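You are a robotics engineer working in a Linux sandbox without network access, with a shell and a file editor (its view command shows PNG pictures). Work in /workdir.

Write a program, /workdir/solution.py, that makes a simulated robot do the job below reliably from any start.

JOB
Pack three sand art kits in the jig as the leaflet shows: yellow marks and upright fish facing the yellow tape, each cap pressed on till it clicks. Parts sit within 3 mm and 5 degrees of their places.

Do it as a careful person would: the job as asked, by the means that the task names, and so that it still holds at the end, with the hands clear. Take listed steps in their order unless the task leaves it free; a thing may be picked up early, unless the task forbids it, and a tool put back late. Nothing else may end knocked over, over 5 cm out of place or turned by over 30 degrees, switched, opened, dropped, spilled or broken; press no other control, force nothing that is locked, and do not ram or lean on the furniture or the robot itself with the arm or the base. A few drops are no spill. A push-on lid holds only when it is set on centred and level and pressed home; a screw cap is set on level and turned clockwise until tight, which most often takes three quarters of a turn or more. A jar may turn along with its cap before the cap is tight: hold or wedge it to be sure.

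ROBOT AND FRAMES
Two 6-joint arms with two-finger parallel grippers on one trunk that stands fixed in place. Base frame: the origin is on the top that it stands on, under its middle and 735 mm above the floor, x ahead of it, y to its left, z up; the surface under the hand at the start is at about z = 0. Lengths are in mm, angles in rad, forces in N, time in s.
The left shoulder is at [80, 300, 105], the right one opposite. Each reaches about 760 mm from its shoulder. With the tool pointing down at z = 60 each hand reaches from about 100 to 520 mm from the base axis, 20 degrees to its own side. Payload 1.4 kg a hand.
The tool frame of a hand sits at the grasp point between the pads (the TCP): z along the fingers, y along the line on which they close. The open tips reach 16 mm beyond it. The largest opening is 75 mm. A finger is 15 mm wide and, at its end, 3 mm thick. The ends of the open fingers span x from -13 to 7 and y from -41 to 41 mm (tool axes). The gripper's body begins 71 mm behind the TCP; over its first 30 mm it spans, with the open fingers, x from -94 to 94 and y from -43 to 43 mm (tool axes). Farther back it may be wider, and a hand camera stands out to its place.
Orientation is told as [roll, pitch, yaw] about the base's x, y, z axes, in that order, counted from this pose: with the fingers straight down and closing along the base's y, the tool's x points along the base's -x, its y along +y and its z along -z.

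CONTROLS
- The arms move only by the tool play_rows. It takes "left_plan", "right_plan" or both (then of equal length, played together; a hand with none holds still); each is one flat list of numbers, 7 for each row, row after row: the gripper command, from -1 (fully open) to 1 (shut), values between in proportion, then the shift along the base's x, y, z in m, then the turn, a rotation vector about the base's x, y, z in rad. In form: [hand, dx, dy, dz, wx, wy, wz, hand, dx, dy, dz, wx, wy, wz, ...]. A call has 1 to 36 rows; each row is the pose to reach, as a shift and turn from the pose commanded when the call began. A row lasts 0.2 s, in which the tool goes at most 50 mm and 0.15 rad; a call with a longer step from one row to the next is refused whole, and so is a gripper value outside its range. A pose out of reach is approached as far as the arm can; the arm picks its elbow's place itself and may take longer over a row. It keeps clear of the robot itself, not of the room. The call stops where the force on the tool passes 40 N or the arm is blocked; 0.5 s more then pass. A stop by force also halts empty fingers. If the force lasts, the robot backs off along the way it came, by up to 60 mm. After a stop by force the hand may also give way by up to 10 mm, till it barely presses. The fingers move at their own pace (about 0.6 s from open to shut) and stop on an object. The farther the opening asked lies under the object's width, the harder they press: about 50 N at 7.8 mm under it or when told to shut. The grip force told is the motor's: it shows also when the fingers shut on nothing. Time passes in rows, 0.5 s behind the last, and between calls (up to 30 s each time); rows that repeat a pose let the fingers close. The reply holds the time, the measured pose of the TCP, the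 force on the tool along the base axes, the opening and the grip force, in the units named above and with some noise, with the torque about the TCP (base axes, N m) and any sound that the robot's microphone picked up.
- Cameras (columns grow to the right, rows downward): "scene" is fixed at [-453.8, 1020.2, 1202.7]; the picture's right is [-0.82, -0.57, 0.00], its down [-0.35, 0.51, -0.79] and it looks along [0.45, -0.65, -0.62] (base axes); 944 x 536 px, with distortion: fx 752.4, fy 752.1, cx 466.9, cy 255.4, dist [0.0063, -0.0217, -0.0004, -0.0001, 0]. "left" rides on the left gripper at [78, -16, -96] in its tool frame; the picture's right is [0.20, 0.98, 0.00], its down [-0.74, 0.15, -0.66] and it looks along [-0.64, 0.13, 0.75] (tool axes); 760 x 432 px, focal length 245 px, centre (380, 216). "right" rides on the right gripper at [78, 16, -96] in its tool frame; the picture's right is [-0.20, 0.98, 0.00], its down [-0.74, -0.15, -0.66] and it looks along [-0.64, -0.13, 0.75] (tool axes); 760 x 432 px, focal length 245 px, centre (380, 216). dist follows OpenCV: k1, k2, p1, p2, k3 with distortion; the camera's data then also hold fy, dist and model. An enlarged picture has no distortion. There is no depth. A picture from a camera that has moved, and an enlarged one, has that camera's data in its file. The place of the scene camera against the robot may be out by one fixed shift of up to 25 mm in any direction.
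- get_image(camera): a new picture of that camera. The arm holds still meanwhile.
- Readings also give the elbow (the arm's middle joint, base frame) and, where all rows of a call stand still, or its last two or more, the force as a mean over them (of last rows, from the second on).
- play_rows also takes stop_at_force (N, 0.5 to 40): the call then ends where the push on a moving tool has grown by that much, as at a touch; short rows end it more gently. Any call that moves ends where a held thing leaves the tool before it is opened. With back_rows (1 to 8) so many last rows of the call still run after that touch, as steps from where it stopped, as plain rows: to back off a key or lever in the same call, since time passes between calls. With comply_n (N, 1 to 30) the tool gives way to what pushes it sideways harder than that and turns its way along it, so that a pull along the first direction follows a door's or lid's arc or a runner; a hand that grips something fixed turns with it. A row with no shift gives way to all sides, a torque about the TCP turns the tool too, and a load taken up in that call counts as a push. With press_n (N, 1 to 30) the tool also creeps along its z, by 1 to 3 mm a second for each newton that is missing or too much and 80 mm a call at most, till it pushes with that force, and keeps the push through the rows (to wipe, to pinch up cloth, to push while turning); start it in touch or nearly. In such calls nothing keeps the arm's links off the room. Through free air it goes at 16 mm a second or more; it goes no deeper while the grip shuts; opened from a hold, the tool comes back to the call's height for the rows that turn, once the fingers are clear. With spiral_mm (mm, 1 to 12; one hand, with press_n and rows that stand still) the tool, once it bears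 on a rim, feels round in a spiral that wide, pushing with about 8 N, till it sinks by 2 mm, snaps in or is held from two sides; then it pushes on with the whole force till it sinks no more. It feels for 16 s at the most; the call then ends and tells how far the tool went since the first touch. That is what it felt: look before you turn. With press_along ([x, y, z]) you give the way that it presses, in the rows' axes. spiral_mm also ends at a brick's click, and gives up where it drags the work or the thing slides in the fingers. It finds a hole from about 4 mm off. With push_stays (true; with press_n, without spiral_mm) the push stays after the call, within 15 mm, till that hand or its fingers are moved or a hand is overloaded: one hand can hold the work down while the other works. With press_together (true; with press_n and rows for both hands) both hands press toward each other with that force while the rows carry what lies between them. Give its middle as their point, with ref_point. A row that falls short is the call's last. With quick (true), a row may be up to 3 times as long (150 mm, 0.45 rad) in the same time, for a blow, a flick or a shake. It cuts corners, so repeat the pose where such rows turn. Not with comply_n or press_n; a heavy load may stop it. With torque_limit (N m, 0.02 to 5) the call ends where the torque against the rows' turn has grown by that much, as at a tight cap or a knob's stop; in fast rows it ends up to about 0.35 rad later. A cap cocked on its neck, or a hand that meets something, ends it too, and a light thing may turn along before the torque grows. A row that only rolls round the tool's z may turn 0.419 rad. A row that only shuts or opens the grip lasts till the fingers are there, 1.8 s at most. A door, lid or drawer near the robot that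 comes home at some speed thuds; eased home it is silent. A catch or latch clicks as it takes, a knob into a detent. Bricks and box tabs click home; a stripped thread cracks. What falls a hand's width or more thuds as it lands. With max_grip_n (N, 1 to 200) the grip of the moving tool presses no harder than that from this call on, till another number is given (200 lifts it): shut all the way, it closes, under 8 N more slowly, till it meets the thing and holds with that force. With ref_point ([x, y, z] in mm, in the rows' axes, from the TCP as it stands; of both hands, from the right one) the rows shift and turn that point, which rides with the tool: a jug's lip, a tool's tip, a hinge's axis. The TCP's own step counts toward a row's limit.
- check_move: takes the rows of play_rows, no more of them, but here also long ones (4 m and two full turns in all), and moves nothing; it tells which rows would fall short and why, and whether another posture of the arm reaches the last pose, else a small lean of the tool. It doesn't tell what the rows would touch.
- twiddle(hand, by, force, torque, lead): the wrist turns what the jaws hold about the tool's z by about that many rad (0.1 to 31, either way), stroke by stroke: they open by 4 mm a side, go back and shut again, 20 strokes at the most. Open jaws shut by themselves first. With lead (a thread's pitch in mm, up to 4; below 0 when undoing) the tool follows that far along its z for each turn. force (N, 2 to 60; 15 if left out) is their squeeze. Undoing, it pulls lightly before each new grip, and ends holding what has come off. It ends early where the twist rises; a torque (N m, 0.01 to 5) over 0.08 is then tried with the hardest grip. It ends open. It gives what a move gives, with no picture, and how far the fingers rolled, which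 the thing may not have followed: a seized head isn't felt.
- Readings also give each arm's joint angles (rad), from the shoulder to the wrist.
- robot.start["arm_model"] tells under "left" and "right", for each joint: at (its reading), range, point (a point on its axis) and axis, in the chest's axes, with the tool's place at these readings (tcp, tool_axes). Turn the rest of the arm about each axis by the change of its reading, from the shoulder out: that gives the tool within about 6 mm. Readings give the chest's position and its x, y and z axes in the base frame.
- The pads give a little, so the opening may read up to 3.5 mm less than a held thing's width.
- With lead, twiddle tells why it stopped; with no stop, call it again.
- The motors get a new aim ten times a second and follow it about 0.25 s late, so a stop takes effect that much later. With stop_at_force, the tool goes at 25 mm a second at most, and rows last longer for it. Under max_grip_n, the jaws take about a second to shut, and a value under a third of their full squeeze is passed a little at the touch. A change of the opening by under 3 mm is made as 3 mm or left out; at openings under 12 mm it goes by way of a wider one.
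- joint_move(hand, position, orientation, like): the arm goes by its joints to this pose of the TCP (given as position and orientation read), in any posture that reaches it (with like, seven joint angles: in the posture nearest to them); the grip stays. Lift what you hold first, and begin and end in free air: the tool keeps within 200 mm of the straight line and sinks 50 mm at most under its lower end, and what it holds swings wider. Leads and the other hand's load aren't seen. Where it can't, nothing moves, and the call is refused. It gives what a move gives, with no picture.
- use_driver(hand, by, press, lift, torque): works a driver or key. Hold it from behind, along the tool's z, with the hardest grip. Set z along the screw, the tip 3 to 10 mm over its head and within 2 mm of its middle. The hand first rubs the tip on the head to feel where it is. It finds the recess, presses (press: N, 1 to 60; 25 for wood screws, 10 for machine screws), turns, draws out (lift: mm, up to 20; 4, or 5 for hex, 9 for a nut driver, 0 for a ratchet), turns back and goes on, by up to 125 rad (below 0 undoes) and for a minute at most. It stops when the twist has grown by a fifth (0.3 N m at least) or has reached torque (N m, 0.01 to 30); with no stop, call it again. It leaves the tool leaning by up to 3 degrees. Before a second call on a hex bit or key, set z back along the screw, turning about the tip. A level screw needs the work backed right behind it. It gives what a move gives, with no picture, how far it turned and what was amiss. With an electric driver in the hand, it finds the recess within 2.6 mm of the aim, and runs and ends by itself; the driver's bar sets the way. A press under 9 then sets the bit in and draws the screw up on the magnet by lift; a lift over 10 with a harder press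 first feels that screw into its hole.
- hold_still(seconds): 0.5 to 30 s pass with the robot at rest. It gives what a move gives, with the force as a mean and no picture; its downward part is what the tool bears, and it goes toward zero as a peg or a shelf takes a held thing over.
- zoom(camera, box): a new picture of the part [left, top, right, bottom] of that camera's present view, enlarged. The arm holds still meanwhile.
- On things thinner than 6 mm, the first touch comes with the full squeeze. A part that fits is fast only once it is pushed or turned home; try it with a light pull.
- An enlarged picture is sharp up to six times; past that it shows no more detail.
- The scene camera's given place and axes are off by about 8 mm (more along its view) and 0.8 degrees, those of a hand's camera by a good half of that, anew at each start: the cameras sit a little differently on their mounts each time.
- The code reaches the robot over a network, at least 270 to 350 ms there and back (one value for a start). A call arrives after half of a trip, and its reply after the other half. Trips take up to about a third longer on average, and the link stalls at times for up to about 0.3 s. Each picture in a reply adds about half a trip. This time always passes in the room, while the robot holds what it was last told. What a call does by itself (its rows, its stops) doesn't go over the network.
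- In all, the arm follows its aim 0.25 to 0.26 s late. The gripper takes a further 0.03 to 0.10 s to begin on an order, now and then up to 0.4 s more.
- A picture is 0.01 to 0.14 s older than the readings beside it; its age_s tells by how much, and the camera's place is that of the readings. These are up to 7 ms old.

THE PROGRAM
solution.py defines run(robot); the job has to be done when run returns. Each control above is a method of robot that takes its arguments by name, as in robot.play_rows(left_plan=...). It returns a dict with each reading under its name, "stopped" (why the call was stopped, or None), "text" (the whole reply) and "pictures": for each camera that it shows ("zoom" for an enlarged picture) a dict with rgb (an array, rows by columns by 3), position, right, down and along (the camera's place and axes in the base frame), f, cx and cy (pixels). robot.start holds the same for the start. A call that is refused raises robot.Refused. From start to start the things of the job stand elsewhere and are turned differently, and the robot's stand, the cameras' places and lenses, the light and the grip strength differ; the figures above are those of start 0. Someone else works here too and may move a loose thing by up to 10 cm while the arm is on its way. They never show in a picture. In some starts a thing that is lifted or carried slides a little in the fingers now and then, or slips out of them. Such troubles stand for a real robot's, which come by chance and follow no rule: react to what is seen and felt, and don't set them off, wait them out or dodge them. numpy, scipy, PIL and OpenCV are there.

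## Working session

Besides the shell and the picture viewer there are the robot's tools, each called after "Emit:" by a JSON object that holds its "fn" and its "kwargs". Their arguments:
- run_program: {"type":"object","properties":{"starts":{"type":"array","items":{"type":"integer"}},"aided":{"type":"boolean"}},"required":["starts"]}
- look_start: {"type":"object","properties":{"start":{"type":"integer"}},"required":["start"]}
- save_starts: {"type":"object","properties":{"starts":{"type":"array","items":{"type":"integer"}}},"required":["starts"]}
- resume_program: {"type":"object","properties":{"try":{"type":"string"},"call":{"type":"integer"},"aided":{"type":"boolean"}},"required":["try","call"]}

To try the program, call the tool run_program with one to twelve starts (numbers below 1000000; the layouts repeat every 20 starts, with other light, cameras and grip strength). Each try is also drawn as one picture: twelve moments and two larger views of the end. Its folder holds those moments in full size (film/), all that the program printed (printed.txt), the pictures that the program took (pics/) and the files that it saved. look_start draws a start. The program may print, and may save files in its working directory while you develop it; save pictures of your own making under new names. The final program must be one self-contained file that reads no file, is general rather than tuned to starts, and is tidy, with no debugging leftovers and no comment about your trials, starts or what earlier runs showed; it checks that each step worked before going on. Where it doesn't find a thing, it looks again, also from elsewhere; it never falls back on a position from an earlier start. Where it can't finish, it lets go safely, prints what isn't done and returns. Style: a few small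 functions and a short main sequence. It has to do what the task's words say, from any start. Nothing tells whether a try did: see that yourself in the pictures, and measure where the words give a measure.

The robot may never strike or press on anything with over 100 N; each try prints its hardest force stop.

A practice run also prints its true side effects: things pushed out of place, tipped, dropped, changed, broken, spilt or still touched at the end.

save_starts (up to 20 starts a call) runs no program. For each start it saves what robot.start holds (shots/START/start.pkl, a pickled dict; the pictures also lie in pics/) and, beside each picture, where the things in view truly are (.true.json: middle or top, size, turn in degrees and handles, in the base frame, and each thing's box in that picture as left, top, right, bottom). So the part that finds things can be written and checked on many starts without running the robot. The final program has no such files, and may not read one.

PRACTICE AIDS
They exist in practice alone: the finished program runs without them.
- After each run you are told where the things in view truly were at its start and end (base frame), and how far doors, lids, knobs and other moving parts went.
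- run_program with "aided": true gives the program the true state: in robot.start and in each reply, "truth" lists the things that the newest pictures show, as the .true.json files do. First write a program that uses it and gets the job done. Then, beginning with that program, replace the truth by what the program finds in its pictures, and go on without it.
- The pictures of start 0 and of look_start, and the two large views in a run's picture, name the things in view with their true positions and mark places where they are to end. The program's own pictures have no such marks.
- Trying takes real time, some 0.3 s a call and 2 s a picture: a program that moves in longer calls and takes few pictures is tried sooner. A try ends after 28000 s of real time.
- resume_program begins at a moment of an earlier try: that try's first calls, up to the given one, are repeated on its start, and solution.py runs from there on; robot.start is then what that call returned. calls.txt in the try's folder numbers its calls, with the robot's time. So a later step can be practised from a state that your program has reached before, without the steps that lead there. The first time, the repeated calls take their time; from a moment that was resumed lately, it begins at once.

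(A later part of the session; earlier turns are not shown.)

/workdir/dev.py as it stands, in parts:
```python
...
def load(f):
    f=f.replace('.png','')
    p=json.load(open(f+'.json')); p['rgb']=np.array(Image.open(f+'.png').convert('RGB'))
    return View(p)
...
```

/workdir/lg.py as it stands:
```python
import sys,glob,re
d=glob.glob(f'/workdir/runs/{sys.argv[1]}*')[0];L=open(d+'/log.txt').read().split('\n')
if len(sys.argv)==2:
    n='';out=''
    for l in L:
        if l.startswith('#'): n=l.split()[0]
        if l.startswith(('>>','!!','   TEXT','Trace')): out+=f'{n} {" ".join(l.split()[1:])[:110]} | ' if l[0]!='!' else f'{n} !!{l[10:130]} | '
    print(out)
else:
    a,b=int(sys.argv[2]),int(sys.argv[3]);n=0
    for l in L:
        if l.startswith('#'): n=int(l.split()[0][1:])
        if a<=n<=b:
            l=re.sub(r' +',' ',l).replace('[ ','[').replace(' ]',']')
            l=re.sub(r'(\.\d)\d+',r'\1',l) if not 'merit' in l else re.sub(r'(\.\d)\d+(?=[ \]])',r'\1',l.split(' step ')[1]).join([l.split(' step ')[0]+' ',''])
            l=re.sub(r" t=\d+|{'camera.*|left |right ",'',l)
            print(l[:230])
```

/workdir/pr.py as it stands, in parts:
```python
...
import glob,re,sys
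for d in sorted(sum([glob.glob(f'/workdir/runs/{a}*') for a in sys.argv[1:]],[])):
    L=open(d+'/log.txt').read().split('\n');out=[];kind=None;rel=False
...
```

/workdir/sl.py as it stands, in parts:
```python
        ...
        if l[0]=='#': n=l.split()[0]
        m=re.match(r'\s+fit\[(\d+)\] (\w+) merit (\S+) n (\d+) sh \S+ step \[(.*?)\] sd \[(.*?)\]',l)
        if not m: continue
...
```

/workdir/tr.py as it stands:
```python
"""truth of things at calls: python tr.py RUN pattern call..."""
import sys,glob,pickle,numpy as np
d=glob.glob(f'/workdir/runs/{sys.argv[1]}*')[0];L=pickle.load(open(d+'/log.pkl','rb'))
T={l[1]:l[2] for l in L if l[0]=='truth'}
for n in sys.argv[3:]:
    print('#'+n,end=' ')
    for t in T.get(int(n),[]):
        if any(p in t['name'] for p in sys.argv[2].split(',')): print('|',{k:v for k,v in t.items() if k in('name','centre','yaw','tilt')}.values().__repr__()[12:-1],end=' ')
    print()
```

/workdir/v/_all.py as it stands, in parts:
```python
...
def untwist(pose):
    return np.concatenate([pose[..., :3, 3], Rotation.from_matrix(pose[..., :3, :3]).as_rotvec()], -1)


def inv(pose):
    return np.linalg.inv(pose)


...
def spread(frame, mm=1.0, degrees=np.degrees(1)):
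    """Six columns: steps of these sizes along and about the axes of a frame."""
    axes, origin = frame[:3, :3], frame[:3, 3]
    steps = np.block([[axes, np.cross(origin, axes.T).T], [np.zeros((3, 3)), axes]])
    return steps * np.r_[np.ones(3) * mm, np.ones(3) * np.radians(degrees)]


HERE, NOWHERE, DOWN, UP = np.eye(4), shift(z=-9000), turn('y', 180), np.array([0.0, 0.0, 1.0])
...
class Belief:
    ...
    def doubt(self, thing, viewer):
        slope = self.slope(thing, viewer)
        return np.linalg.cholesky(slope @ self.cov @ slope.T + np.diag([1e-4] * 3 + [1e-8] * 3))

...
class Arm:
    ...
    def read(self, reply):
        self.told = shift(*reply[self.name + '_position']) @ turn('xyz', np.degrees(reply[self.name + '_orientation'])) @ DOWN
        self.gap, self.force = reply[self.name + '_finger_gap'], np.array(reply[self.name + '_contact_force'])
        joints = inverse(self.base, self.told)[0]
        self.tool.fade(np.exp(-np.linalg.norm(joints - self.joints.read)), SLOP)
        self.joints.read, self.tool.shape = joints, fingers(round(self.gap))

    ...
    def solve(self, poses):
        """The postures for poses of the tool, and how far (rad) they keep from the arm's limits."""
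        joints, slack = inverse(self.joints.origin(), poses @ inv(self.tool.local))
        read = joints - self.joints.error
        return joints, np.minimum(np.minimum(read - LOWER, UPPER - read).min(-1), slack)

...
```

```bash
cd /workdir && python lg.py 018_start5 718 745 | cut -c1-170 | grep -v "fingers merit"; python tr.py 018_start5 cap,jig 730 736
```

```text
#718 zoom 
 fit[1809] CASE merit 0.49 n 300 sh 0.77 [-0. -0.6 -0.9 0.3 -0.1 0.0] sd [0.7 0.7 0.7 0.2 0.1 0.2]
 fit[1810] CAP merit 0.82 n 300 sh 0.83 [0.6 0.6 -0.1 -0.1 -0.3 0.3] sd [0.6 0.7 0.7 0.5 0.3 0.4]
#719 zoom 
 fit[1812] CASE merit 0.67 n 300 sh 0.50 [-0.1 -0.6 0.1 0.5 0.0 -0.0] sd [0.8 0.8 0.6 0.3 0.2 0.2]
 fit[1813] CAP merit 0.76 n 300 sh 0.71 [-0.0 -0.0 -0.0 0.0 0.6 -0.2] sd [0.4 0.3 0.5 0.3 0.3 0.3]
 poke [0. 0. 0. 0. 0. 0.] tilt 4.0
#720 rows=2 d=[-5.2 -1.0 -12.0] p=[272.8 320.7 163.2] f=[0.4 -0.5 6.2] gap=23.7 
#721 zoom 
 fit[1817] CASE merit 0.47 n 300 sh 0.77 [0.0 0.1 -0.1 0.2 -0.0 -0.1] sd [0.4 0.5 0.3 0.2 0.1 0.2]
 fit[1818] CAP merit 0.82 n 300 sh 0.83 [0.0 -0.3 0.4 -0.1 -0.3 0.1] sd [0.5 0.6 0.6 0.3 0.3 0.3]
#722 zoom 
 fit[1820] CASE merit 0.46 n 300 sh 0.52 [-0.3 -0.8 0.1 0.0 0.0 -0.1] sd [0.7 0.7 0.4 0.2 0.2 0.2]
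 fit[1821] CAP merit 0.74 n 300 sh 0.71 [-0.0 -0.0 0.0 0. 0.3 -0.0] sd [0.2 0.2 0.3 0.2 0.2 0.2]
#723 rows=4 d=[-4.4 -1.6 -12.6] p=[277.7 319.6 161.7] f=[-0.4 1.3 13.9] gap=23.7 
 lag -4 [] [10.7] lead [-9.3 -0.5 -11.1]
#724 rows=4 d=[9.3 0.5 14.1] p=[279.7 319.6 162.2] f=[-0.5 0. 3.4] gap=23.7 
#725 rows=3 d=[-11.1 -0.6 -11.5] p=[277.3 319.2 161.7] f=[1.2 1.8 11.8] gap=23.7 
 poke [1.0 -0.1 0. 0. -0. -0.] tilt 4.0
#726 rows=3 d=[-8.7 0.8 -6.9] p=[277. 319.8 160.7] f=[1.1 1. 14.5] gap=23.7 
#727 zoom 
 fit[1831] CASE merit 0.45 n 300 sh 0.76 [0.6 3.3 1.5 0.0 0.0 -0.0] sd [0.4 0.5 0.3 0.2 0.1 0.2]
 fit[1832] CAP merit 0.81 n 300 sh 0.81 [0.4 -1.6 1.6 -0.3 -0.2 0.1] sd [0.8 0.8 0.8 0.3 0.3 0.3]
#728 zoom 
 fit[1834] CASE merit 0.28 n 300 sh 0.58 [-0.7 2.3 -0.5 0.3 0.1 0.4] sd [0.7 0.8 0.4 0.3 0.2 0.2]
 fit[1835] CAP merit 0.75 n 300 sh 0.71 [-0.0 -0.0 0.0 -0. 0.1 -0.1] sd [0.2 0.1 0.3 0.2 0.2 0.1]
#729 rows=5 d=[-8.3 -0.4 -11.2] p=[275.6 319.3 157.] f=[-1.4 0.6 20.7] gap=23.7 
 lag -4 [] [7.2] lead [-6.9 0.0 -7.5]
#730 rows=4 d=[6.9 -0.0 10.5] p=[278.4 319.7 159.1] f=[0.2 0.7 15.] gap=23.7 
#731 rows=3 d=[-9.5 -0.3 -9.5] p=[275.6 319.1 157.] f=[0.8 1.3 21.4] gap=23.7 
 poke [-0.9 -0.4 -0. 0. 0. 0.0] tilt 4.0
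#732 rows=3 d=[-7.3 -1.8 -3.3] p=[275.3 318.9 156.5] f=[0.3 2.4 23.8] gap=23.7 
#733 zoom 
 fit[1845] CASE merit 0.45 n 300 sh 0.73 [0.2 1.8 0.5 -0.0 0.0 0.0] sd [0.3 0.5 0.2 0.2 0.1 0.2]
 fit[1846] CAP merit 0.19 n 300 sh 0.84 [-0.5 0.0 -2.2 -0.1 -0.1 -0.1] sd [0.7 0.8 0.7 0.3 0.3 0.3]
 fit[1847] CAP merit 0.81 n 300 sh 0.79 [0.4 -2.1 4.7 -0.6 -0.4 0.2] sd [6.1 0.8 7.8 0.4 7.0 0.4]
#734 zoom 
 fit[1849] CASE merit 0.50 n 300 sh 0.56 [-1.7 0.3 -1.6 0. 0.0 -0.2] sd [1.1 0.9 0.8 0.3 0.3 0.3]
 fit[1850] CAP merit 0.73 n 300 sh 0.71 [-0.8 0.2 -2.3 -0.0 0.9 -0.1] sd [0.6 0.2 0.7 0.2 0.4 0.2]
#735 rows=4 d=[-7.1 -2.1 -11.1] p=[274.9 318.9 155.7] f=[-1. 2.1 32.3] gap=23.7 
 lag -4 [] [9.8] lead [-6.7 -2.1 -10.3]
#736 rows=4 d=[6.7 2.1 13.3] p=[276.7 319.4 156.] f=[1. 0.3 23.6] gap=23.7 
#737 rows=3 d=[-8.2 -2.7 -10.2] p=[275.2 319. 155.5] f=[0.2 0.4 30.3] gap=23.7 
 poke [-0.1 -0.0 0. 0. 0. 0.0] tilt 4.0
#738 rows=2 d=[-6.9 -1.5 -5.5] p=[275.3 319. 154.7] f=[-1.9 1.9 33.7] gap=23.7 
#739 zoom 
 fit[1860] CASE merit 0.47 n 300 sh 0.76 [0.2 1.2 0.2 -0.0 0.0 0.0] sd [0.3 0.4 0.2 0.1 0.1 0.1]
 fit[1861] CAP merit 0.82 n 300 sh 0.78 [0.1 -1.9 2.5 -0.3 0.7 0.5] sd [0.7 0.8 0.8 0.3 0.3 0.3]
#740 zoom 
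 fit[1863] CASE merit 0.41 n 300 sh 0.55 [0.0 0.7 -0.1 0.0 -0.0 0.0] sd [0.8 0.8 0.5 0.3 0.3 0.2]
 fit[1864] CAP merit 0.78 n 300 sh 0.71 [-0.3 -0.0 -0.4 0. -0.2 0.2] sd [0.3 0.1 0.4 0.2 0.2 0.1]
#741 rows=5 d=[-7.2 -1.9 -10.8] p=[283.4 321.5 160.7] f=[-0.6 0.4 4.4] gap=23.7 {'stopped': 'stopped in row 4 (hand): the force on the tool passed its limit at 40 N (the 
 TEXT stops so far: 1, the hardest at 40 N | stopped in row 4 (hand): the force on the tool passed its limit at 40 N (the readings are from after the stop); the commanded
!! SETBACK stopped in row 4 (hand): the force on the tool passed its limit at 40 N (the readings are from after the stop); the commanded pose is now the measured one
>> take_stock cap
#742 rows=20 d=[203.9 -457.8 397.7] p=[364.4 -298.9 616.9] f=[0.9 -0.2 3.] gap=37.7 {'stops so far': '1, the hardest at 40 N'}
#743 rows=21 d=[76.9 -25.3 472.5] p=[355.4 293.9 621.2] f=[0.1 0.6 -2.8] gap=23.7 {'stops so far': '1, the hardest at 40 N'}
#744 rows=18 d=[-133.4 -152.6 -369.3] p=[219.2 141.7 258.6] f=[0.8 -0.7 1.3] gap=23.7 {'stops so far': '1, the hardest at 40 N'}
#745 get_image 
 fit[1874] JIG merit 0.63 n 300 sh 0.98 [2.2 -0.6 -0.1 -0.0 -0.2 -0.6] sd [2.7 2.7 1.4 0.5 0.5 0.5]
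 fit[1875] TRAY merit 0.82 n 300 sh 0.86 [-0.8 -3.0 -1.6 -0.4 -0.1 0.1] sd [2.1 2.4 1.6 0.2 0.2 0.5]
 find JIG True [(0.6, 1889), (0.6, 1888), (0.6, 1877), (0.6, 1887)] [272.1 181.0 0.] -89.3 [0. 0. 1.]
#730 | ['packing jig', [275.0, 180.0, 20.0], -90.0, 0] | ['red header cap', [275.0, 179.0, 128.0], 90.0, 0] | ['red header cap', [281.0, 291.0, 142.0], 90.0, 173] | ['red header cap', [275.0, 71.0, 128.0], 90.0, 0] 
#736 | ['packing jig', [275.0, 180.0, 20.0], -90.0, 0] | ['red header cap', [275.0, 179.0, 128.0], 90.0, 0] | ['red header cap', [282.0, 292.0, 142.0], 92.0, 173] | ['red header cap', [275.0, 71.0, 128.0], 90.0, 0] 
```

```bash
cd /workdir && grep -n "find .* CAP" runs/018_start5/log.txt | cut -c1-200 | head -12; python lg.py 018_start10 | cut -c1-1200; python tr.py 018_start10 jig 30 60 70 80 90 100 119 177 287
```

```text
76:    find scene CAP True [(0.78, 179), (0.77, 187), (0.77, 186), (0.77, 178)] [200.43 491.92   9.  ] 82.7 [0. 0. 1.]
77:    find scene CAP True [(0.77, 189), (0.77, 188), (0.76, 199), (0.76, 198)] [203.19 547.79   9.  ] -89.5 [0. 0. 1.]
78:    find scene CAP True [(0.68, 203), (0.67, 211), (0.5, 212), (0.5, 208)] [394.87 567.56  21.  ] -52.8 [0. 1. 0.]
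86:    find left CAP True [(0.89, 229), (0.88, 234), (0.79, 226), (0.78, 236)] [295.59 597.53  20.83] 75.5 [-0.  1.  0.]
93:    find left CAP True [(0.95, 257), (0.95, 256), (0.95, 254), (0.95, 253)] [208.16 558.28   8.99] 90.9 [0.   0.01 1.  ]
100:    find left CAP True [(0.96, 279), (0.96, 278), (0.96, 277), (0.96, 276)] [401.37 582.36  21.21] -51.1 [-0.    1.   -0.02]
 survey | #2 locate | #41 locate | #61 take left case CASE[347. 124. 11.] 31 | #77 put left case 31 | #119 !! a case would not go in | #119 take_stock case | #135 put left case 31 | #177 !! a case would not go in | #177 take_stock case | #192 put left case 31 | #230 take right case CASE[189. 126. 11.] 96 | #246 put right case 96 | #287 !! a case would not go in | #287 take_stock case | #299 put right case 96 | #342 !! a case would not go in | #342 take_stock case | #353 put right case 96 | #396 !! a case would not go in | #396 take_stock case | #399 !!right | #408 put right case 96 | #450 !! a case would not go in | #450 take_stock case | #462 put right case 96 | #505 !! a case would not go in | #505 take_stock case | #518 put right case 96 | #562 !! a case would not go in | #562 take_stock case | #574 put right case 96 | #618 !! a case would not go in | #618 take_stock case | #631 put right case 96 | #674 !! a case would not go in | #674 take_stock case | #685 put right case 96 | #728 !! a case would not go in | #729 set_down right | #730 !!right | 
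#30 | ['packing jig', [275.0, -120.0, 20.0], -90.0, 0] 
#60 | ['packing jig', [275.0, -120.0, 20.0], -90.0, 0] 
#70 | ['packing jig', [275.0, -120.0, 20.0], -90.0, 0] 
#80 | ['packing jig', [275.0, -120.0, 20.0], -90.0, 0] 
#90 | ['packing jig', [275.0, -120.0, 20.0], -90.0, 0] 
#100 | ['packing jig', [275.0, -120.0, 20.0], -90.0, 0] 
#119 | ['packing jig', [275.0, -120.0, 20.0], -90.0, 0] 
#177 | ['packing jig', [275.0, -120.0, 20.0], -90.0, 0] 
#287 | ['packing jig', [256.0, -119.0, 20.0], -84.0, 0] 
```

```bash
cd /workdir && python lg.py 018_start10 74 120 | cut -c1-170 | grep -v "fingers merit"
```

```text
#74 rows=2 d=[-0.0 -0.1 6.8] p=[368.7 127.4 111.4] f=[-0.5 0.2 -0.9] gap=21.8 
#75 rows=3 d=[0.1 1.5 20.1] p=[369.4 127.4 131.5] f=[-1.6 0.7 -0.8] gap=21.8 
#76 get_image 
 fit[400] TRAY merit 0.65 n 300 sh 0.76 [-0.5 -0.3 0.0 0. 0.1 -0.0] sd [2. 1.9 1.1 0.3 0.4 0.8]
#77 rows=2 d=[-0.4 1.5 15.2] p=[369.1 129.8 147.] f=[-1. 0.3 -1.2] gap=21.8 
>> put case 31
#78 rows=13 d=[-105.6 -115.4 25.] p=[262.2 14.4 175.6] f=[0. 0.7 -0.8] gap=21.8 
#79 get_image 
 fit[406] JIG merit 0.59 n 300 sh 0.47 [3.2 -1.3 0.4 -0.1 -0.3 -0.] sd [2.2 2.3 1.6 0.5 0.5 0.5]
 fit[407] JIG merit 0.60 n 300 sh 0.46 [0.2 -0.0 -0.2 -0. 0.0 -0.] sd [0.7 0.5 1.4 0.4 0.4 0.2]
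#80 rows=15 d=[-149.7 217.9 -70.8] p=[212.2 -91.1 572.1] f=[0.7 -0.1 1.5] gap=75.0 
#81 rows=14 d=[-85.3 7.9 -350.7] p=[125. -82. 221.6] f=[-1.8 0.5 1.7] gap=75.0 
#82 get_image 
 fit[413] JIG merit 0.79 n 300 sh 0.98 [-2.1 0.9 -1.3 -0.4 0.5 -0.1] sd [3.4 3.1 2.2 0.5 0.6 0.6]
 fit[414] RACK merit 0.65 n 300 sh 0.62 [1.3 -0.0 -0.6 -0.2 0.0 -0.1] sd [2.1 2.7 1.5 0.3 0.2 0.5]
#83 zoom 
 fit[417] CASE merit 0.10 n 300 sh 0.84 [1.3 0.8 0.1 0.0 -0.7 -0.1] sd [1.7 1.5 1.6 0.7 0.9 0.7]
 fit[418] CASE merit 0.11 n 300 sh 0.87 [22.1 -0.3 -8.3 0.0 -6.6 0.0] sd [11.7 1.3 7.1 0.5 7.0 0.4]
 fit[419] CASE merit 0.23 n 300 sh 0.86 [39.8 1.6 -6.8 -0.0 -18.8 -0.4] sd [11.7 1.4 7.1 0.5 7.0 0.4]
 fit[420] CASE merit 0.17 n 300 sh 0.78 [-11.3 -0.0 2.0 0.0 -1.7 0.0] sd [11.7 1.2 7.1 0.5 7.0 0.4]
 fit[421] CASE merit 0.15 n 300 sh 0.83 [49.5 0.2 7.6 0.0 -22.5 -0.0] sd [11.7 1.5 7.1 0.4 7.0 0.4]
 fit[422] CASE merit 0.17 n 300 sh 0.75 [-6.8 -0.4 3.7 0.0 8.9 0.0] sd [11.7 1.1 7.1 0.5 7.0 0.4]
 fit[423] CASE merit 0.05 n 300 sh 0.86 [13.7 -0.9 -26.0 0.0 -9.1 0.2] sd [11.7 1.7 7.1 0.4 7.0 0.5]
 fit[424] CASE merit 0.15 n 300 sh 0.75 [-34.6 -0.3 11.2 -0.0 28.9 -0.0] sd [11.7 1.2 7.0 0.4 7.0 0.4]
 fit[425] CASE merit 0.06 n 300 sh 0.84 [12.2 -4.2 6.3 -0.6 3.2 0.6] sd [11.8 1.8 7.1 0.4 7.0 0.5]
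 fit[426] CASE merit 0.17 n 300 sh 0.53 [19.1 0.1 -17.9 -0.0 -9.1 -0.] sd [11.7 1.3 7.0 0.4 7.0 0.5]
#84 rows=4 d=[1.2 -2.0 -26.2] p=[263.7 12.3 146.2] f=[1.1 -0.8 0.3] gap=21.8 
#85 zoom 
 fit[430] JIG merit 0.79 n 300 sh 0.51 [-0.0 0.3 -1.1 -0.1 -0.2 0.0] sd [0.6 0.8 0.6 0.2 0.1 0.3]
 fit[431] CASE merit 0.24 n 300 sh 0.73 [0.2 0.6 -2.0 0.3 0.4 0.0] sd [1.8 1.5 1.5 0.7 0.9 0.7]
 fit[432] CASE merit 0.22 n 300 sh 0.69 [-1.2 0.1 -3.1 -0.1 4.0 0.] sd [11.7 1.2 7.0 0.5 7.0 0.4]
#86 zoom 
 fit[434] JIG merit 0.60 n 300 sh 0.38 [0.6 0.4 -0.0 -0.0 -0.0 0.2] sd [1.1 1.1 1.4 0.4 0.4 0.3]
 fit[435] CASE merit 0.61 n 300 sh 0.62 [-0.2 0.4 -0.0 0.3 0.1 -0.0] sd [1.4 0.9 0.8 0.6 0.8 0.6]
 poke [0. 0. 0. 0. 0. 0.] tilt 0.0
#87 rows=2 d=[0.1 -0.3 -8.0] p=[263.4 11.2 137.9] f=[0.8 -0.1 1.1] gap=21.8 
#88 zoom 
 fit[439] JIG merit 0.79 n 300 sh 0.45 [-0.2 0.1 -0.2 0.0 0.0 0.1] sd [0.3 0.5 0.3 0.1 0.1 0.2]
 fit[440] CASE merit 0.29 n 300 sh 0.72 [0.2 0.0 -1.4 0.2 0.4 -0.0] sd [0.7 0.8 0.9 0.4 0.5 0.3]
 fit[441] CASE merit 0.31 n 300 sh 0.74 [-1.7 0.2 -1.6 0.3 0.4 0.0] sd [11.7 0.8 7.0 0.5 7.0 0.4]
#89 zoom 
 fit[443] JIG merit 0.57 n 300 sh 0.37 [-0.1 -0.4 -0.2 -0.0 0.0 0.0] sd [0.5 0.6 0.7 0.3 0.3 0.2]
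 fit[444] CASE merit 0.60 n 300 sh 0.62 [-0.0 0.0 0.1 0.0 -0.0 0.0] sd [0.3 0.2 0.3 0.1 0.2 0.2]
#90 rows=2 d=[0.7 1.7 -2.4] p=[264.6 13.2 134.6] f=[0.4 -0.7 0.5] gap=21.8 
 lag -4 [] [-0.8] lead [-0.4 -0.2 0.8]
#91 rows=1 d=[-0.3 -0.1 -3.1] p=[264.2 13.4 132.3] f=[1.4 -0.8 -0.6] gap=21.8 
 lag 0 [] [0.8] lead [-0.4 -0.5 0.0]
#92 rows=3 d=[0.0 -0.3 -9.8] p=[263.4 14.1 131.2] f=[2.5 -1.7 6.2] gap=21.8 
 lag 9 [] [8.5] lead [0.4 -1.6 -8.7]
#93 rows=4 d=[-0.4 1.6 11.7] p=[263.5 14.6 135.8] f=[-1.2 1.8 -0.7] gap=21.8 
#94 rows=1 d=[0.7 -1.4 -0.3] p=[264.8 13.2 134.3] f=[-0.5 1.4 -1.3] gap=21.8 
 poke [-0.7 0.5 -0. 0. 0. 0.0] tilt 0.0
#95 rows=1 d=[0.1 0.6 5.1] p=[264.6 14.5 139.2] f=[-0.9 0.9 -1.5] gap=21.8 
#96 zoom 
 fit[458] JIG merit 0.78 n 300 sh 0.44 [0.2 0.3 0.0 0.0 0.0 0.0] sd [0.4 0.5 0.3 0.1 0.1 0.2]
 fit[459] CASE merit 0.25 n 300 sh 0.69 [0.5 0.0 0.3 -0.0 0.1 0.0] sd [0.9 0.9 0.8 0.3 0.3 0.3]
 fit[460] CASE merit 0.31 n 300 sh 0.69 [2.1 0.1 1.4 -0.0 -1.3 -0.] sd [11.7 0.9 7.0 0.4 7.0 0.4]
#97 zoom 
 fit[462] JIG merit 0.55 n 300 sh 0.37 [0.1 0.3 -0.1 -0.0 -0. 0.0] sd [0.6 0.7 0.7 0.3 0.2 0.2]
 fit[463] CASE merit 0.59 n 300 sh 0.62 [-0.0 -0.0 0.1 0.0 -0.0 0.] sd [0.2 0.1 0.2 0.1 0.1 0.1]
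#98 rows=2 d=[0.4 -0.2 -4.2] p=[264.6 13.7 136.9] f=[-1.3 0.5 -1.2] gap=21.8 
 lag -4 [] [1.9] lead [0.4 0.5 -1.9]
#99 rows=2 d=[0.4 0.5 -5.9] p=[264.1 13. 130.8] f=[-1. 0.5 2.2] gap=21.8 
 lag 0 [] [-0.1] lead [1.3 1.7 -1.7]
#100 rows=3 d=[0.9 1.2 -8.8] p=[264.4 15.4 131.5] f=[0.2 -1.1 6.] gap=21.8 
 lag 9 [] [9.2] lead [2.0 0.6 -11.2]
#101 rows=4 d=[-2.0 -0.6 14.2] p=[263.8 14.3 134.7] f=[-0.9 3.2 -2.1] gap=21.8 
#102 rows=1 d=[1.3 0.0 0.3] p=[264.3 14.7 134.7] f=[0.7 0.7 -1.4] gap=21.8 
 poke [-0.1 -0.1 0. 0. 0. 0.] tilt 0.0
#103 rows=1 d=[0.0 -0.9 4.3] p=[265.3 14.3 140.2] f=[-1.2 1.8 -0.9] gap=21.8 
#104 zoom 
 fit[477] JIG merit 0.80 n 300 sh 0.46 [0.0 -0.1 -0.3 -0.0 0.0 0.0] sd [0.4 0.5 0.3 0.1 0.1 0.2]
 fit[478] CASE merit 0.37 n 300 sh 0.71 [0.2 0.6 -0.1 0.1 0.1 -0.2] sd [0.9 0.9 0.7 0.3 0.3 0.3]
 fit[479] CASE merit 0.36 n 300 sh 0.67 [4.0 0.3 -0.0 0.0 0.7 0.1] sd [11.7 0.9 7.0 0.4 7.0 0.4]
#105 zoom 
 fit[481] JIG merit 0.58 n 300 sh 0.38 [0.1 -0.2 -0.0 -0.0 -0.0 -0.1] sd [0.6 0.7 0.6 0.3 0.2 0.3]
 fit[482] CASE merit 0.57 n 300 sh 0.62 [-0.0 -0.0 0.0 0. -0.0 0.0] sd [0.2 0.1 0.2 0.1 0.1 0.1]
#106 rows=2 d=[-1.2 -0.1 -5.1] p=[265.1 12.8 136.3] f=[-0.5 -0.2 0.5] gap=21.8 
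 lag -4 [] [1.3] lead [-1.0 1.3 -1.2]
#107 rows=2 d=[-1.0 1.3 -5.2] p=[265.2 15.2 130.9] f=[0.8 -0.5 2.] gap=21.8 
 lag 0 [] [0.0] lead [-2.1 0.2 -1.1]
#108 rows=3 d=[-1.0 -1.0 -8.8] p=[263.7 16.3 131.] f=[1.4 -1.1 6.6] gap=21.8 
 lag 9 [] [8.7] lead [-1.7 -1.8 -10.0]
#109 rows=4 d=[1.7 1.8 13.0] p=[264. 17. 131.3] f=[0.2 0.1 -2.1] gap=21.8 
#110 rows=1 d=[0.1 -2.8 3.7] p=[265.1 14.4 136.3] f=[-1.5 0.7 -0.7] gap=21.8 
 poke [-0.3 0.5 -0. 0. -0. -0.0] tilt 0.0
#111 rows=1 d=[-0.2 0.0 2.7] p=[265.1 13.7 140.2] f=[0.8 0.3 -0.1] gap=21.8 
#112 zoom 
 fit[496] JIG merit 0.79 n 300 sh 0.45 [-0.2 -0.1 -0.2 -0.0 0.0 0.1] sd [0.4 0.4 0.3 0.1 0.1 0.2]
 fit[497] CASE merit 0.38 n 300 sh 0.71 [-0.6 -0.1 0.3 -0.0 -0.0 0.0] sd [0.9 0.9 0.8 0.3 0.3 0.3]
 fit[498] CASE merit 0.39 n 300 sh 0.68 [1.7 0.3 -0.0 -0.0 0.0 0.0] sd [11.7 1. 7.0 0.4 7.0 0.4]
#113 zoom 
 fit[500] JIG merit 0.59 n 300 sh 0.37 [0.1 -0.9 0.1 -0.1 -0.0 -0.1] sd [0.5 0.7 0.6 0.2 0.2 0.3]
 fit[501] CASE merit 0.58 n 300 sh 0.63 [-0.0 -0.0 0.0 0. -0.0 0.0] sd [0.1 0.1 0.1 0.1 0.1 0.1]
#114 rows=2 d=[-0.5 0.1 -5.4] p=[264.4 13.3 135.9] f=[0.2 0. -0.3] gap=21.8 
 lag -4 [] [1.1] lead [0.1 0.5 -1.1]
#115 rows=2 d=[0.1 0.5 -5.1] p=[263.4 14.7 131.3] f=[2. -2.2 4.1] gap=21.8 
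 lag 0 [] [0.5] lead [1.3 -0.3 -1.6]
#116 rows=3 d=[1.2 -0.8 -9.5] p=[263.9 15.3 130.4] f=[0.7 -1.1 6.4] gap=21.8 
 lag 9 [] [8.5] lead [2.0 -1.7 -10.3]
#117 rows=4 d=[-2.0 1.7 13.3] p=[263.2 16.4 132.] f=[-0.3 0.1 -1.1] gap=21.8 
#118 rows=1 d=[1.4 -2.5 2.7] p=[265. 13.3 134.7] f=[-1.8 1.6 -1.9] gap=21.8 
#119 rows=3 d=[-0.1 0.5 13.1] p=[264.4 13.3 145.3] f=[-1.1 0.3 -0.2] gap=21.8 
!! SETBACK a case would not go in
>> take_stock case
#120 rows=16 d=[147.9 -42.5 340.9] p=[272.8 -123. 555.7] f=[-1. 0.4 -2.1] gap=75.0 
```

```bash
cd /workdir && python rep.py 018_start10 417g 478 482 481; python tr.py 018_start10 case 83 104 105
```

```text
#83 | ['clear kit case', [215.0, 137.0, 65.0], -90.0, 0] | ['clear kit case', [295.0, 137.0, 65.0], -90.0, 0] | ['clear kit case', [273.0, 27.0, 136.0], -91.0, 1] 
#104 | ['clear kit case', [215.0, 137.0, 65.0], -90.0, 0] | ['clear kit case', [295.0, 137.0, 65.0], -90.0, 0] | ['clear kit case', [276.0, 27.0, 103.0], -89.0, 1] 
#105 | ['clear kit case', [215.0, 137.0, 65.0], -90.0, 0] | ['clear kit case', [295.0, 137.0, 65.0], -90.0, 0] | ['clear kit case', [276.0, 27.0, 103.0], -89.0, 1] 
```

View /workdir/v/a.png

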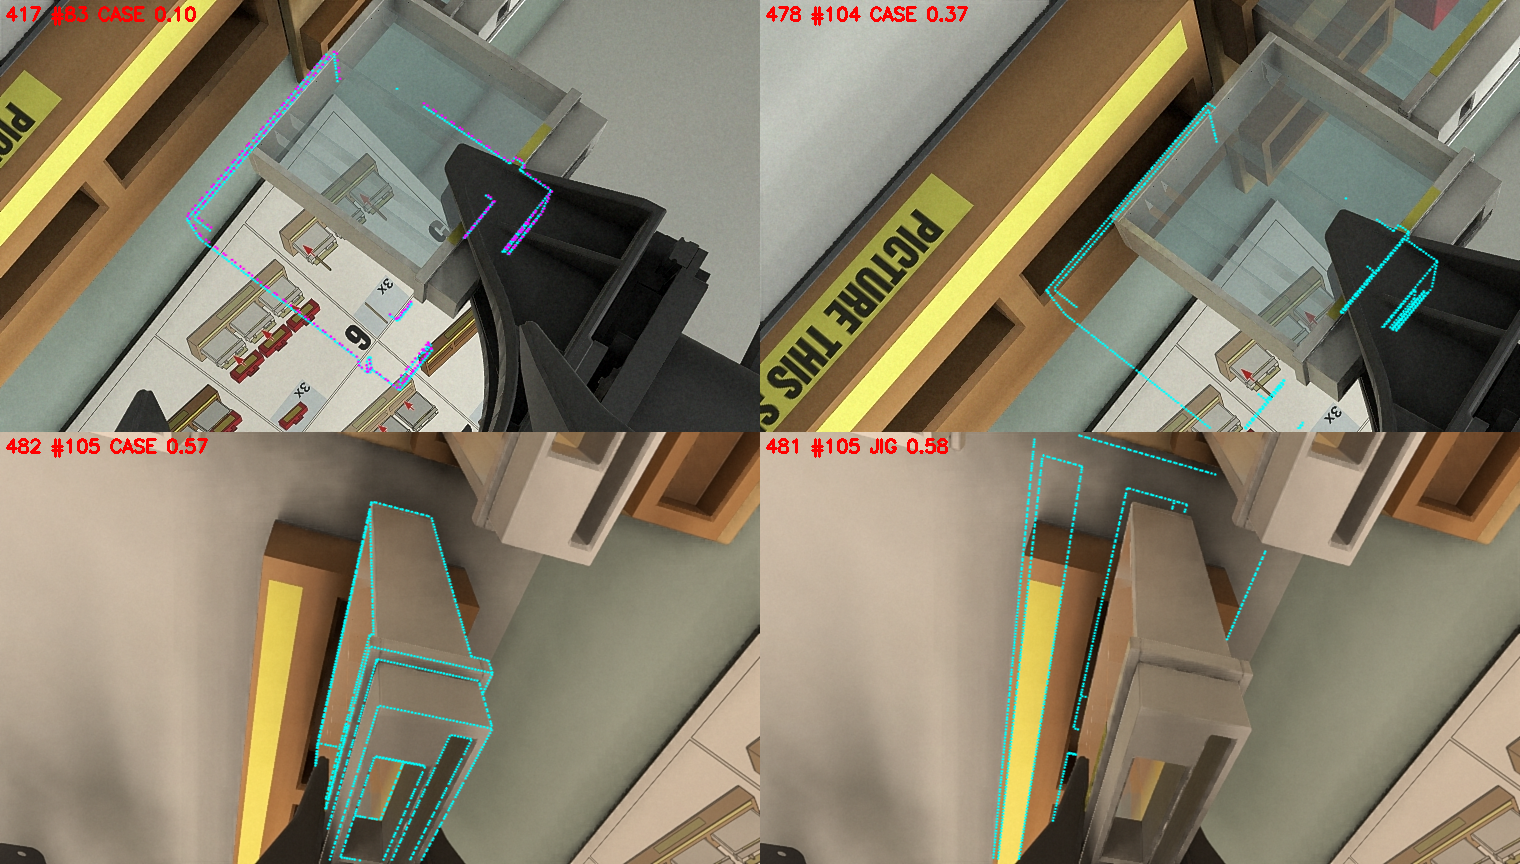

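```bash
cd /workdir && python lg.py 018_start10 1 42 | cut -c1-150 | grep -v "fingers merit\|rows=\|get_image"; grep "^ARM" runs/018_start10/log.txt
```

```text
>> locate 
#3 zoom 
 find scene JIG True [(0.8, 15), (0.8, 5), (0.6, 16), (0.6, 6)] [257.7 -127.5 0.] -91.0 [0. 0. 1.]
 find scene RACK True [(0.5, 29), (0.5, 28), (0.5, 19), (0.5, 30)] [297.0 -432.1 0.] -85.1 [0. 0. 1.]
 find scene TRAY False [(0.1, 41), (0.1, 34), (0.1, 42), (0.1, 39)] [0. 0. -9000.] 0.0 [0. 0. 1.]
 find JIG True [(0.8, 60), (0.8, 59), (0.8, 58), (0.8, 48)] [274.4 -121.8 0.] -91.5 [0. 0. 1.]
 find RACK True [(0.5, 78), (0.5, 77), (0.5, 76), (0.5, 67)] [285.9 -431.4 0.] -90.1 [0. 0. 1.]
 fit[87] JIG merit 0.46 n 300 sh 0.71 [-24.7 30.4 37.9 3.0 -2.4 3.3] sd [24.9 31.1 26.6 2.8 3.3 3.9]
 find TRAY True [(0.6, 99), (0.5, 92), (0.3, 100), (0.3, 96)] [261.4 147.1 0.] -73.0 [0. 0. 1.]
 fit[105] JIG merit 0.57 n 300 sh 0.62 [16.8 -10.5 13.5 2.6 -2.0 -0.0] sd [4.5 4.7 7.1 1.8 0.8 0.6]
 find TRAY True [(0.4, 108), (0.2, 118), (0.1, 119), (0.1, 120)] [257.5 190.3 0.] -86.9 [0. 0. 1.]
 fit[128] RACK merit 0.59 n 300 sh 0.84 [-3.5 1.5 -2.2 -0.1 0.3 0.0] sd [7.1 6.3 3.1 1.3 0.8 0.8]
 fit[135] JIG merit 0.89 n 300 sh 0.98 [-1.2 -0.8 -0.0 -0.1 0.2 -0.0] sd [5.1 4.8 2.1 0.6 0.7 0.7]
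 fit[136] TRAY merit 0.40 n 300 sh 0.95 [0.2 1.7 1.3 -0.0 0.2 -0.0] sd [2.5 2.8 2.7 0.4 0.5 0.5]
 fit[147] RACK merit 0.59 n 300 sh 0.96 [2.9 -1.5 -0.3 -0.3 -0.7 0.3] sd [3.6 3.8 2.8 0.6 0.9 0.6]
 fit[152] JIG merit 0.82 n 300 sh 0.80 [1.6 1.1 0.2 0.0 -0.0 0.1] sd [3.4 3.4 1.7 0.6 0.5 0.6]
 fit[153] RACK merit 0.79 n 300 sh 0.28 [-5.9 -3.9 -3.8 -0.4 0.6 0.1] sd [2.5 4.0 2.1 0.4 0.3 0.4]
 fit[164] JIG merit 0.66 n 300 sh 0.65 [3.8 -8.9 3.4 -0.7 -0.5 -0.7] sd [3.6 4.7 3.9 0.9 0.6 0.7]
 fit[165] TRAY merit 0.49 n 300 sh 0.90 [6.8 -5.7 -3.0 -1.7 -0.2 0.5] sd [2.7 2.8 1.9 0.7 0.4 0.5]
 fit[172] JIG merit 0.64 n 300 sh 0.78 [5.6 -25.7 7. -3.2 0.0 -0.1] sd [4.1 7.2 4.4 1.0 0.9 0.6]
 fit[173] TRAY merit 0.61 n 300 sh 0.64 [6.0 -0.4 -1.7 -0.2 -0.5 -0.2] sd [1.8 1.8 2.5 0.6 0.4 0.4]
 fit[180] JIG merit 0.60 n 217 sh 0.46 [2.4 -2.2 0.8 -0.1 -0.1 -0.4] sd [2.9 4.1 3.6 0.6 0.6 0.6]
 fit[181] TRAY merit 0.71 n 300 sh 0.94 [-3.1 0.0 -1.6 -1.2 0.1 0.2] sd [1.7 1.6 1.6 0.5 0.4 0.4]
 fit[188] JIG merit 0.71 n 300 sh 0.96 [2.1 -6.2 1.0 -1.0 -0.3 0.0] sd [3.4 3.9 2.5 0.7 0.6 0.6]
 fit[189] TRAY merit 0.78 n 300 sh 0.38 [2.5 1.1 -2.9 -0.2 -0.3 -0.2] sd [1.6 1.6 2.3 0.4 0.4 0.3]
>> locate 
#42 zoom 
 find scene CAP False [(0.2, 202), (0.2, 204), (0.2, 203), (0.2, 200)] [0. 0. -9000.] 0.0 [0. 0. 1.]
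 find scene CAP False [(0.2, 215), (0.2, 213), (0.2, 217), (0.2, 216)] [0. 0. -9000.] 0.0 [0. 0. 1.]
 find scene CAP False [(0.2, 228), (0.2, 230), (0.2, 229), (0.2, 221)] [0. 0. -9000.] 0.0 [0. 0. 1.]
ARM left [ 0.51  0.81 -1.04  5.03  2.2   4.72] [-9.91 -9.47 -7.54] [ 78.79 -23.05 -99.57]
ARM right [ 0.39 -0.01 -0.3   3.89  0.14 -0.67] [-5.57 31.03 -5.24] [ 83.93  16.25 -97.02]
```

```bash
cd /workdir && cat > su.py <<'E'
"""surprise of fixture fits"""
from rep import *
for d in sorted(sum([glob.glob(f'/workdir/runs/{a}*') for a in sys.argv[1:]],[])):
    if not os.path.exists(d+'/log.pkl'): continue
    L=pickle.load(open(d+'/log.pkl','rb'));T=open(d+'/log.txt').read()
    import re
    shown={int(k) for k in re.findall(r'fit\[(\d+)\]',T)}
    first=int(re.findall(r'#(\d+)',T[:T.index('>> take')])[-1]) if '>> take' in T else 999
    a,b=[],[]
    for k,l in enumerate(L):
        if l[0]=='fit' and k in shown and l[3] in('JIG','RACK','TRAY'):
            f=l[-1];guess,doubt=l[5],l[7]
            if f[0]<.45: continue
            S=doubt@doubt.T+spread(HERE,.25,.2)**2;st=untwist(inv(guess)@f[3]);m=np.sqrt(st@np.linalg.solve(S,st))
            (a if l[1]<=first else b).append(m)
    print(d[14:],'survey',np.sort(a)[::-1][:4].round(1),'rms %.1f'%np.sqrt(np.mean(np.square(a))),' later',np.sort(b)[::-1][:5].round(1),'rms %.1f'%np.sqrt(np.mean(np.square(b or [0]))))
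E
python su.py 016 017 018; python lg.py 018_start11 | cut -c1-900;python tr.py 018_start11 jig 30 60 70 80 90 100 119 177 287
```

```text
016_start30 survey [4.6 3.7 3.1 2.9] rms 2.6  later [2.5 1.3 1.3 1.  1. ] rms 1.4
017_start0 survey [1.6 1.5 1.4 1.3] rms 1.2  later [3.1 2.4 2.2 2.1 2.1] rms 1.1
017_start1 survey [1.8 1.8 1.6 1.5] rms 1.3  later [3.  2.8 2.6 2.5 2.4] rms 1.3
017_start2 survey [2.2 2.2 1.9 1.6] rms 1.3  later [3.5 2.8 1.9 1.9 1.8] rms 1.1
017_start3 survey [2.2 1.5 1.4 1.4] rms 1.1  later [2.5 2.3 2.  2.  1.9] rms 1.1
017_start4 survey [1.7 1.7 1.6 1.6] rms 1.2  later [2.7 2.7 2.5 2.1 2.1] rms 1.3
017_start5 survey [1.8 1.7 1.5 1.5] rms 1.2  later [3.1 2.5 2.4 2.3 2.2] rms 1.3
017_start6 survey [1.8 1.6 1.5 1.4] rms 1.1  later [2.4 1.9 1.9 1.9 1.8] rms 1.1
017_start8 survey [2.3 1.9 1.5 1.5] rms 1.2  later [2.9 2.8 2.5 2.2 2.1] rms 1.2
018_start0 survey [3.7 3.6 2.7 2.2] rms 1.7  later [3.7 2.6 2.1 2.1 2. ] rms 1.1
018_start10 survey [5.1 4.4 4.3 3.8] rms 2.5  later [9.5 9.1 7.9 7.7 7.5] rms 2.8
018_start11 survey [2.3 2.1 1.5 1.5] rms 1.3  later [2.7 2.6 2.6 2.4 2.2] rms 1.2
018_start3 survey [2.1 1.5 1.3 1.1] rms 1.0  later [3.  2.9 2.6 2.3 2.3] rms 1.2
018_start5 survey [1.7 1.5 1.4 1.3] rms 1.0  later [4.3 3.3 3.  2.8 2.7] rms 1.3
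018_start7 survey [1.9 1.7 1.3 1.3] rms 1.1  later [2.7 2.6 2.2 2.2 2.1] rms 1.1
018_start8 survey [2.1 2.1 1.8 1.5] rms 1.2  later [2.6 2.4 2.3 2.2 2.1] rms 1.2
018_start9 survey [2.1 1.6 1.5 1.4] rms 1.2  later [2.7 2.3 2.1 2.  1.9] rms 1.1
 survey | #2 locate | #35 locate | #45 take left case CASE[218. 136. 11.] 91 | #62 put left case 91 | #85 take left case CASE[299. 137. 11.] 104 | #103 put left case 104 | #126 take left case CASE[379. 136. 11.] 67 | #144 put left case 67 | #168 take right board BOARD[ 300. -376. 12.] 78 | #186 put right board 78 | #229 !! a board would not go in | #229 take_stock board | #243 put right board 78 | #274 take right board BOARD[ 382. -375. 12.] 189 | #291 put right board 189 | #313 take right board BOARD[ 221. -376. 12.] 66 | #332 put right board 66 | #352 press board BOARD[259. -72. 22.] | #371 !! a board would not go home | #371 take_stock board | #383 take right board BOARD[259. -72. 21.] 68 | #390 !!right | #390 !! a pose is out of reach | #390 take_stock board | #391 !!right | #404 take right board BOARD[261. -70. 20.] 79 | #411 !!right | #411 !! a pose is out of reach | #411 take_stoc
#30 | ['packing jig', [252.0, -81.0, 20.0], 9.0, 0] 
#60 | ['packing jig', [252.0, -81.0, 20.0], 9.0, 0] 
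#70 | ['packing jig', [252.0, -81.0, 20.0], 9.0, 0] 
#80 | ['packing jig', [252.0, -81.0, 20.0], 9.0, 0] 
#90 | ['packing jig', [252.0, -81.0, 20.0], 9.0, 0] 
#100 | ['packing jig', [252.0, -81.0, 20.0], 9.0, 0] 
#119 | ['packing jig', [252.0, -81.0, 20.0], 9.0, 0] 
#177 | ['packing jig', [252.0, -81.0, 20.0], 9.0, 0] 
#287 | ['packing jig', [252.0, -81.0, 20.0], 9.0, 0] 
```

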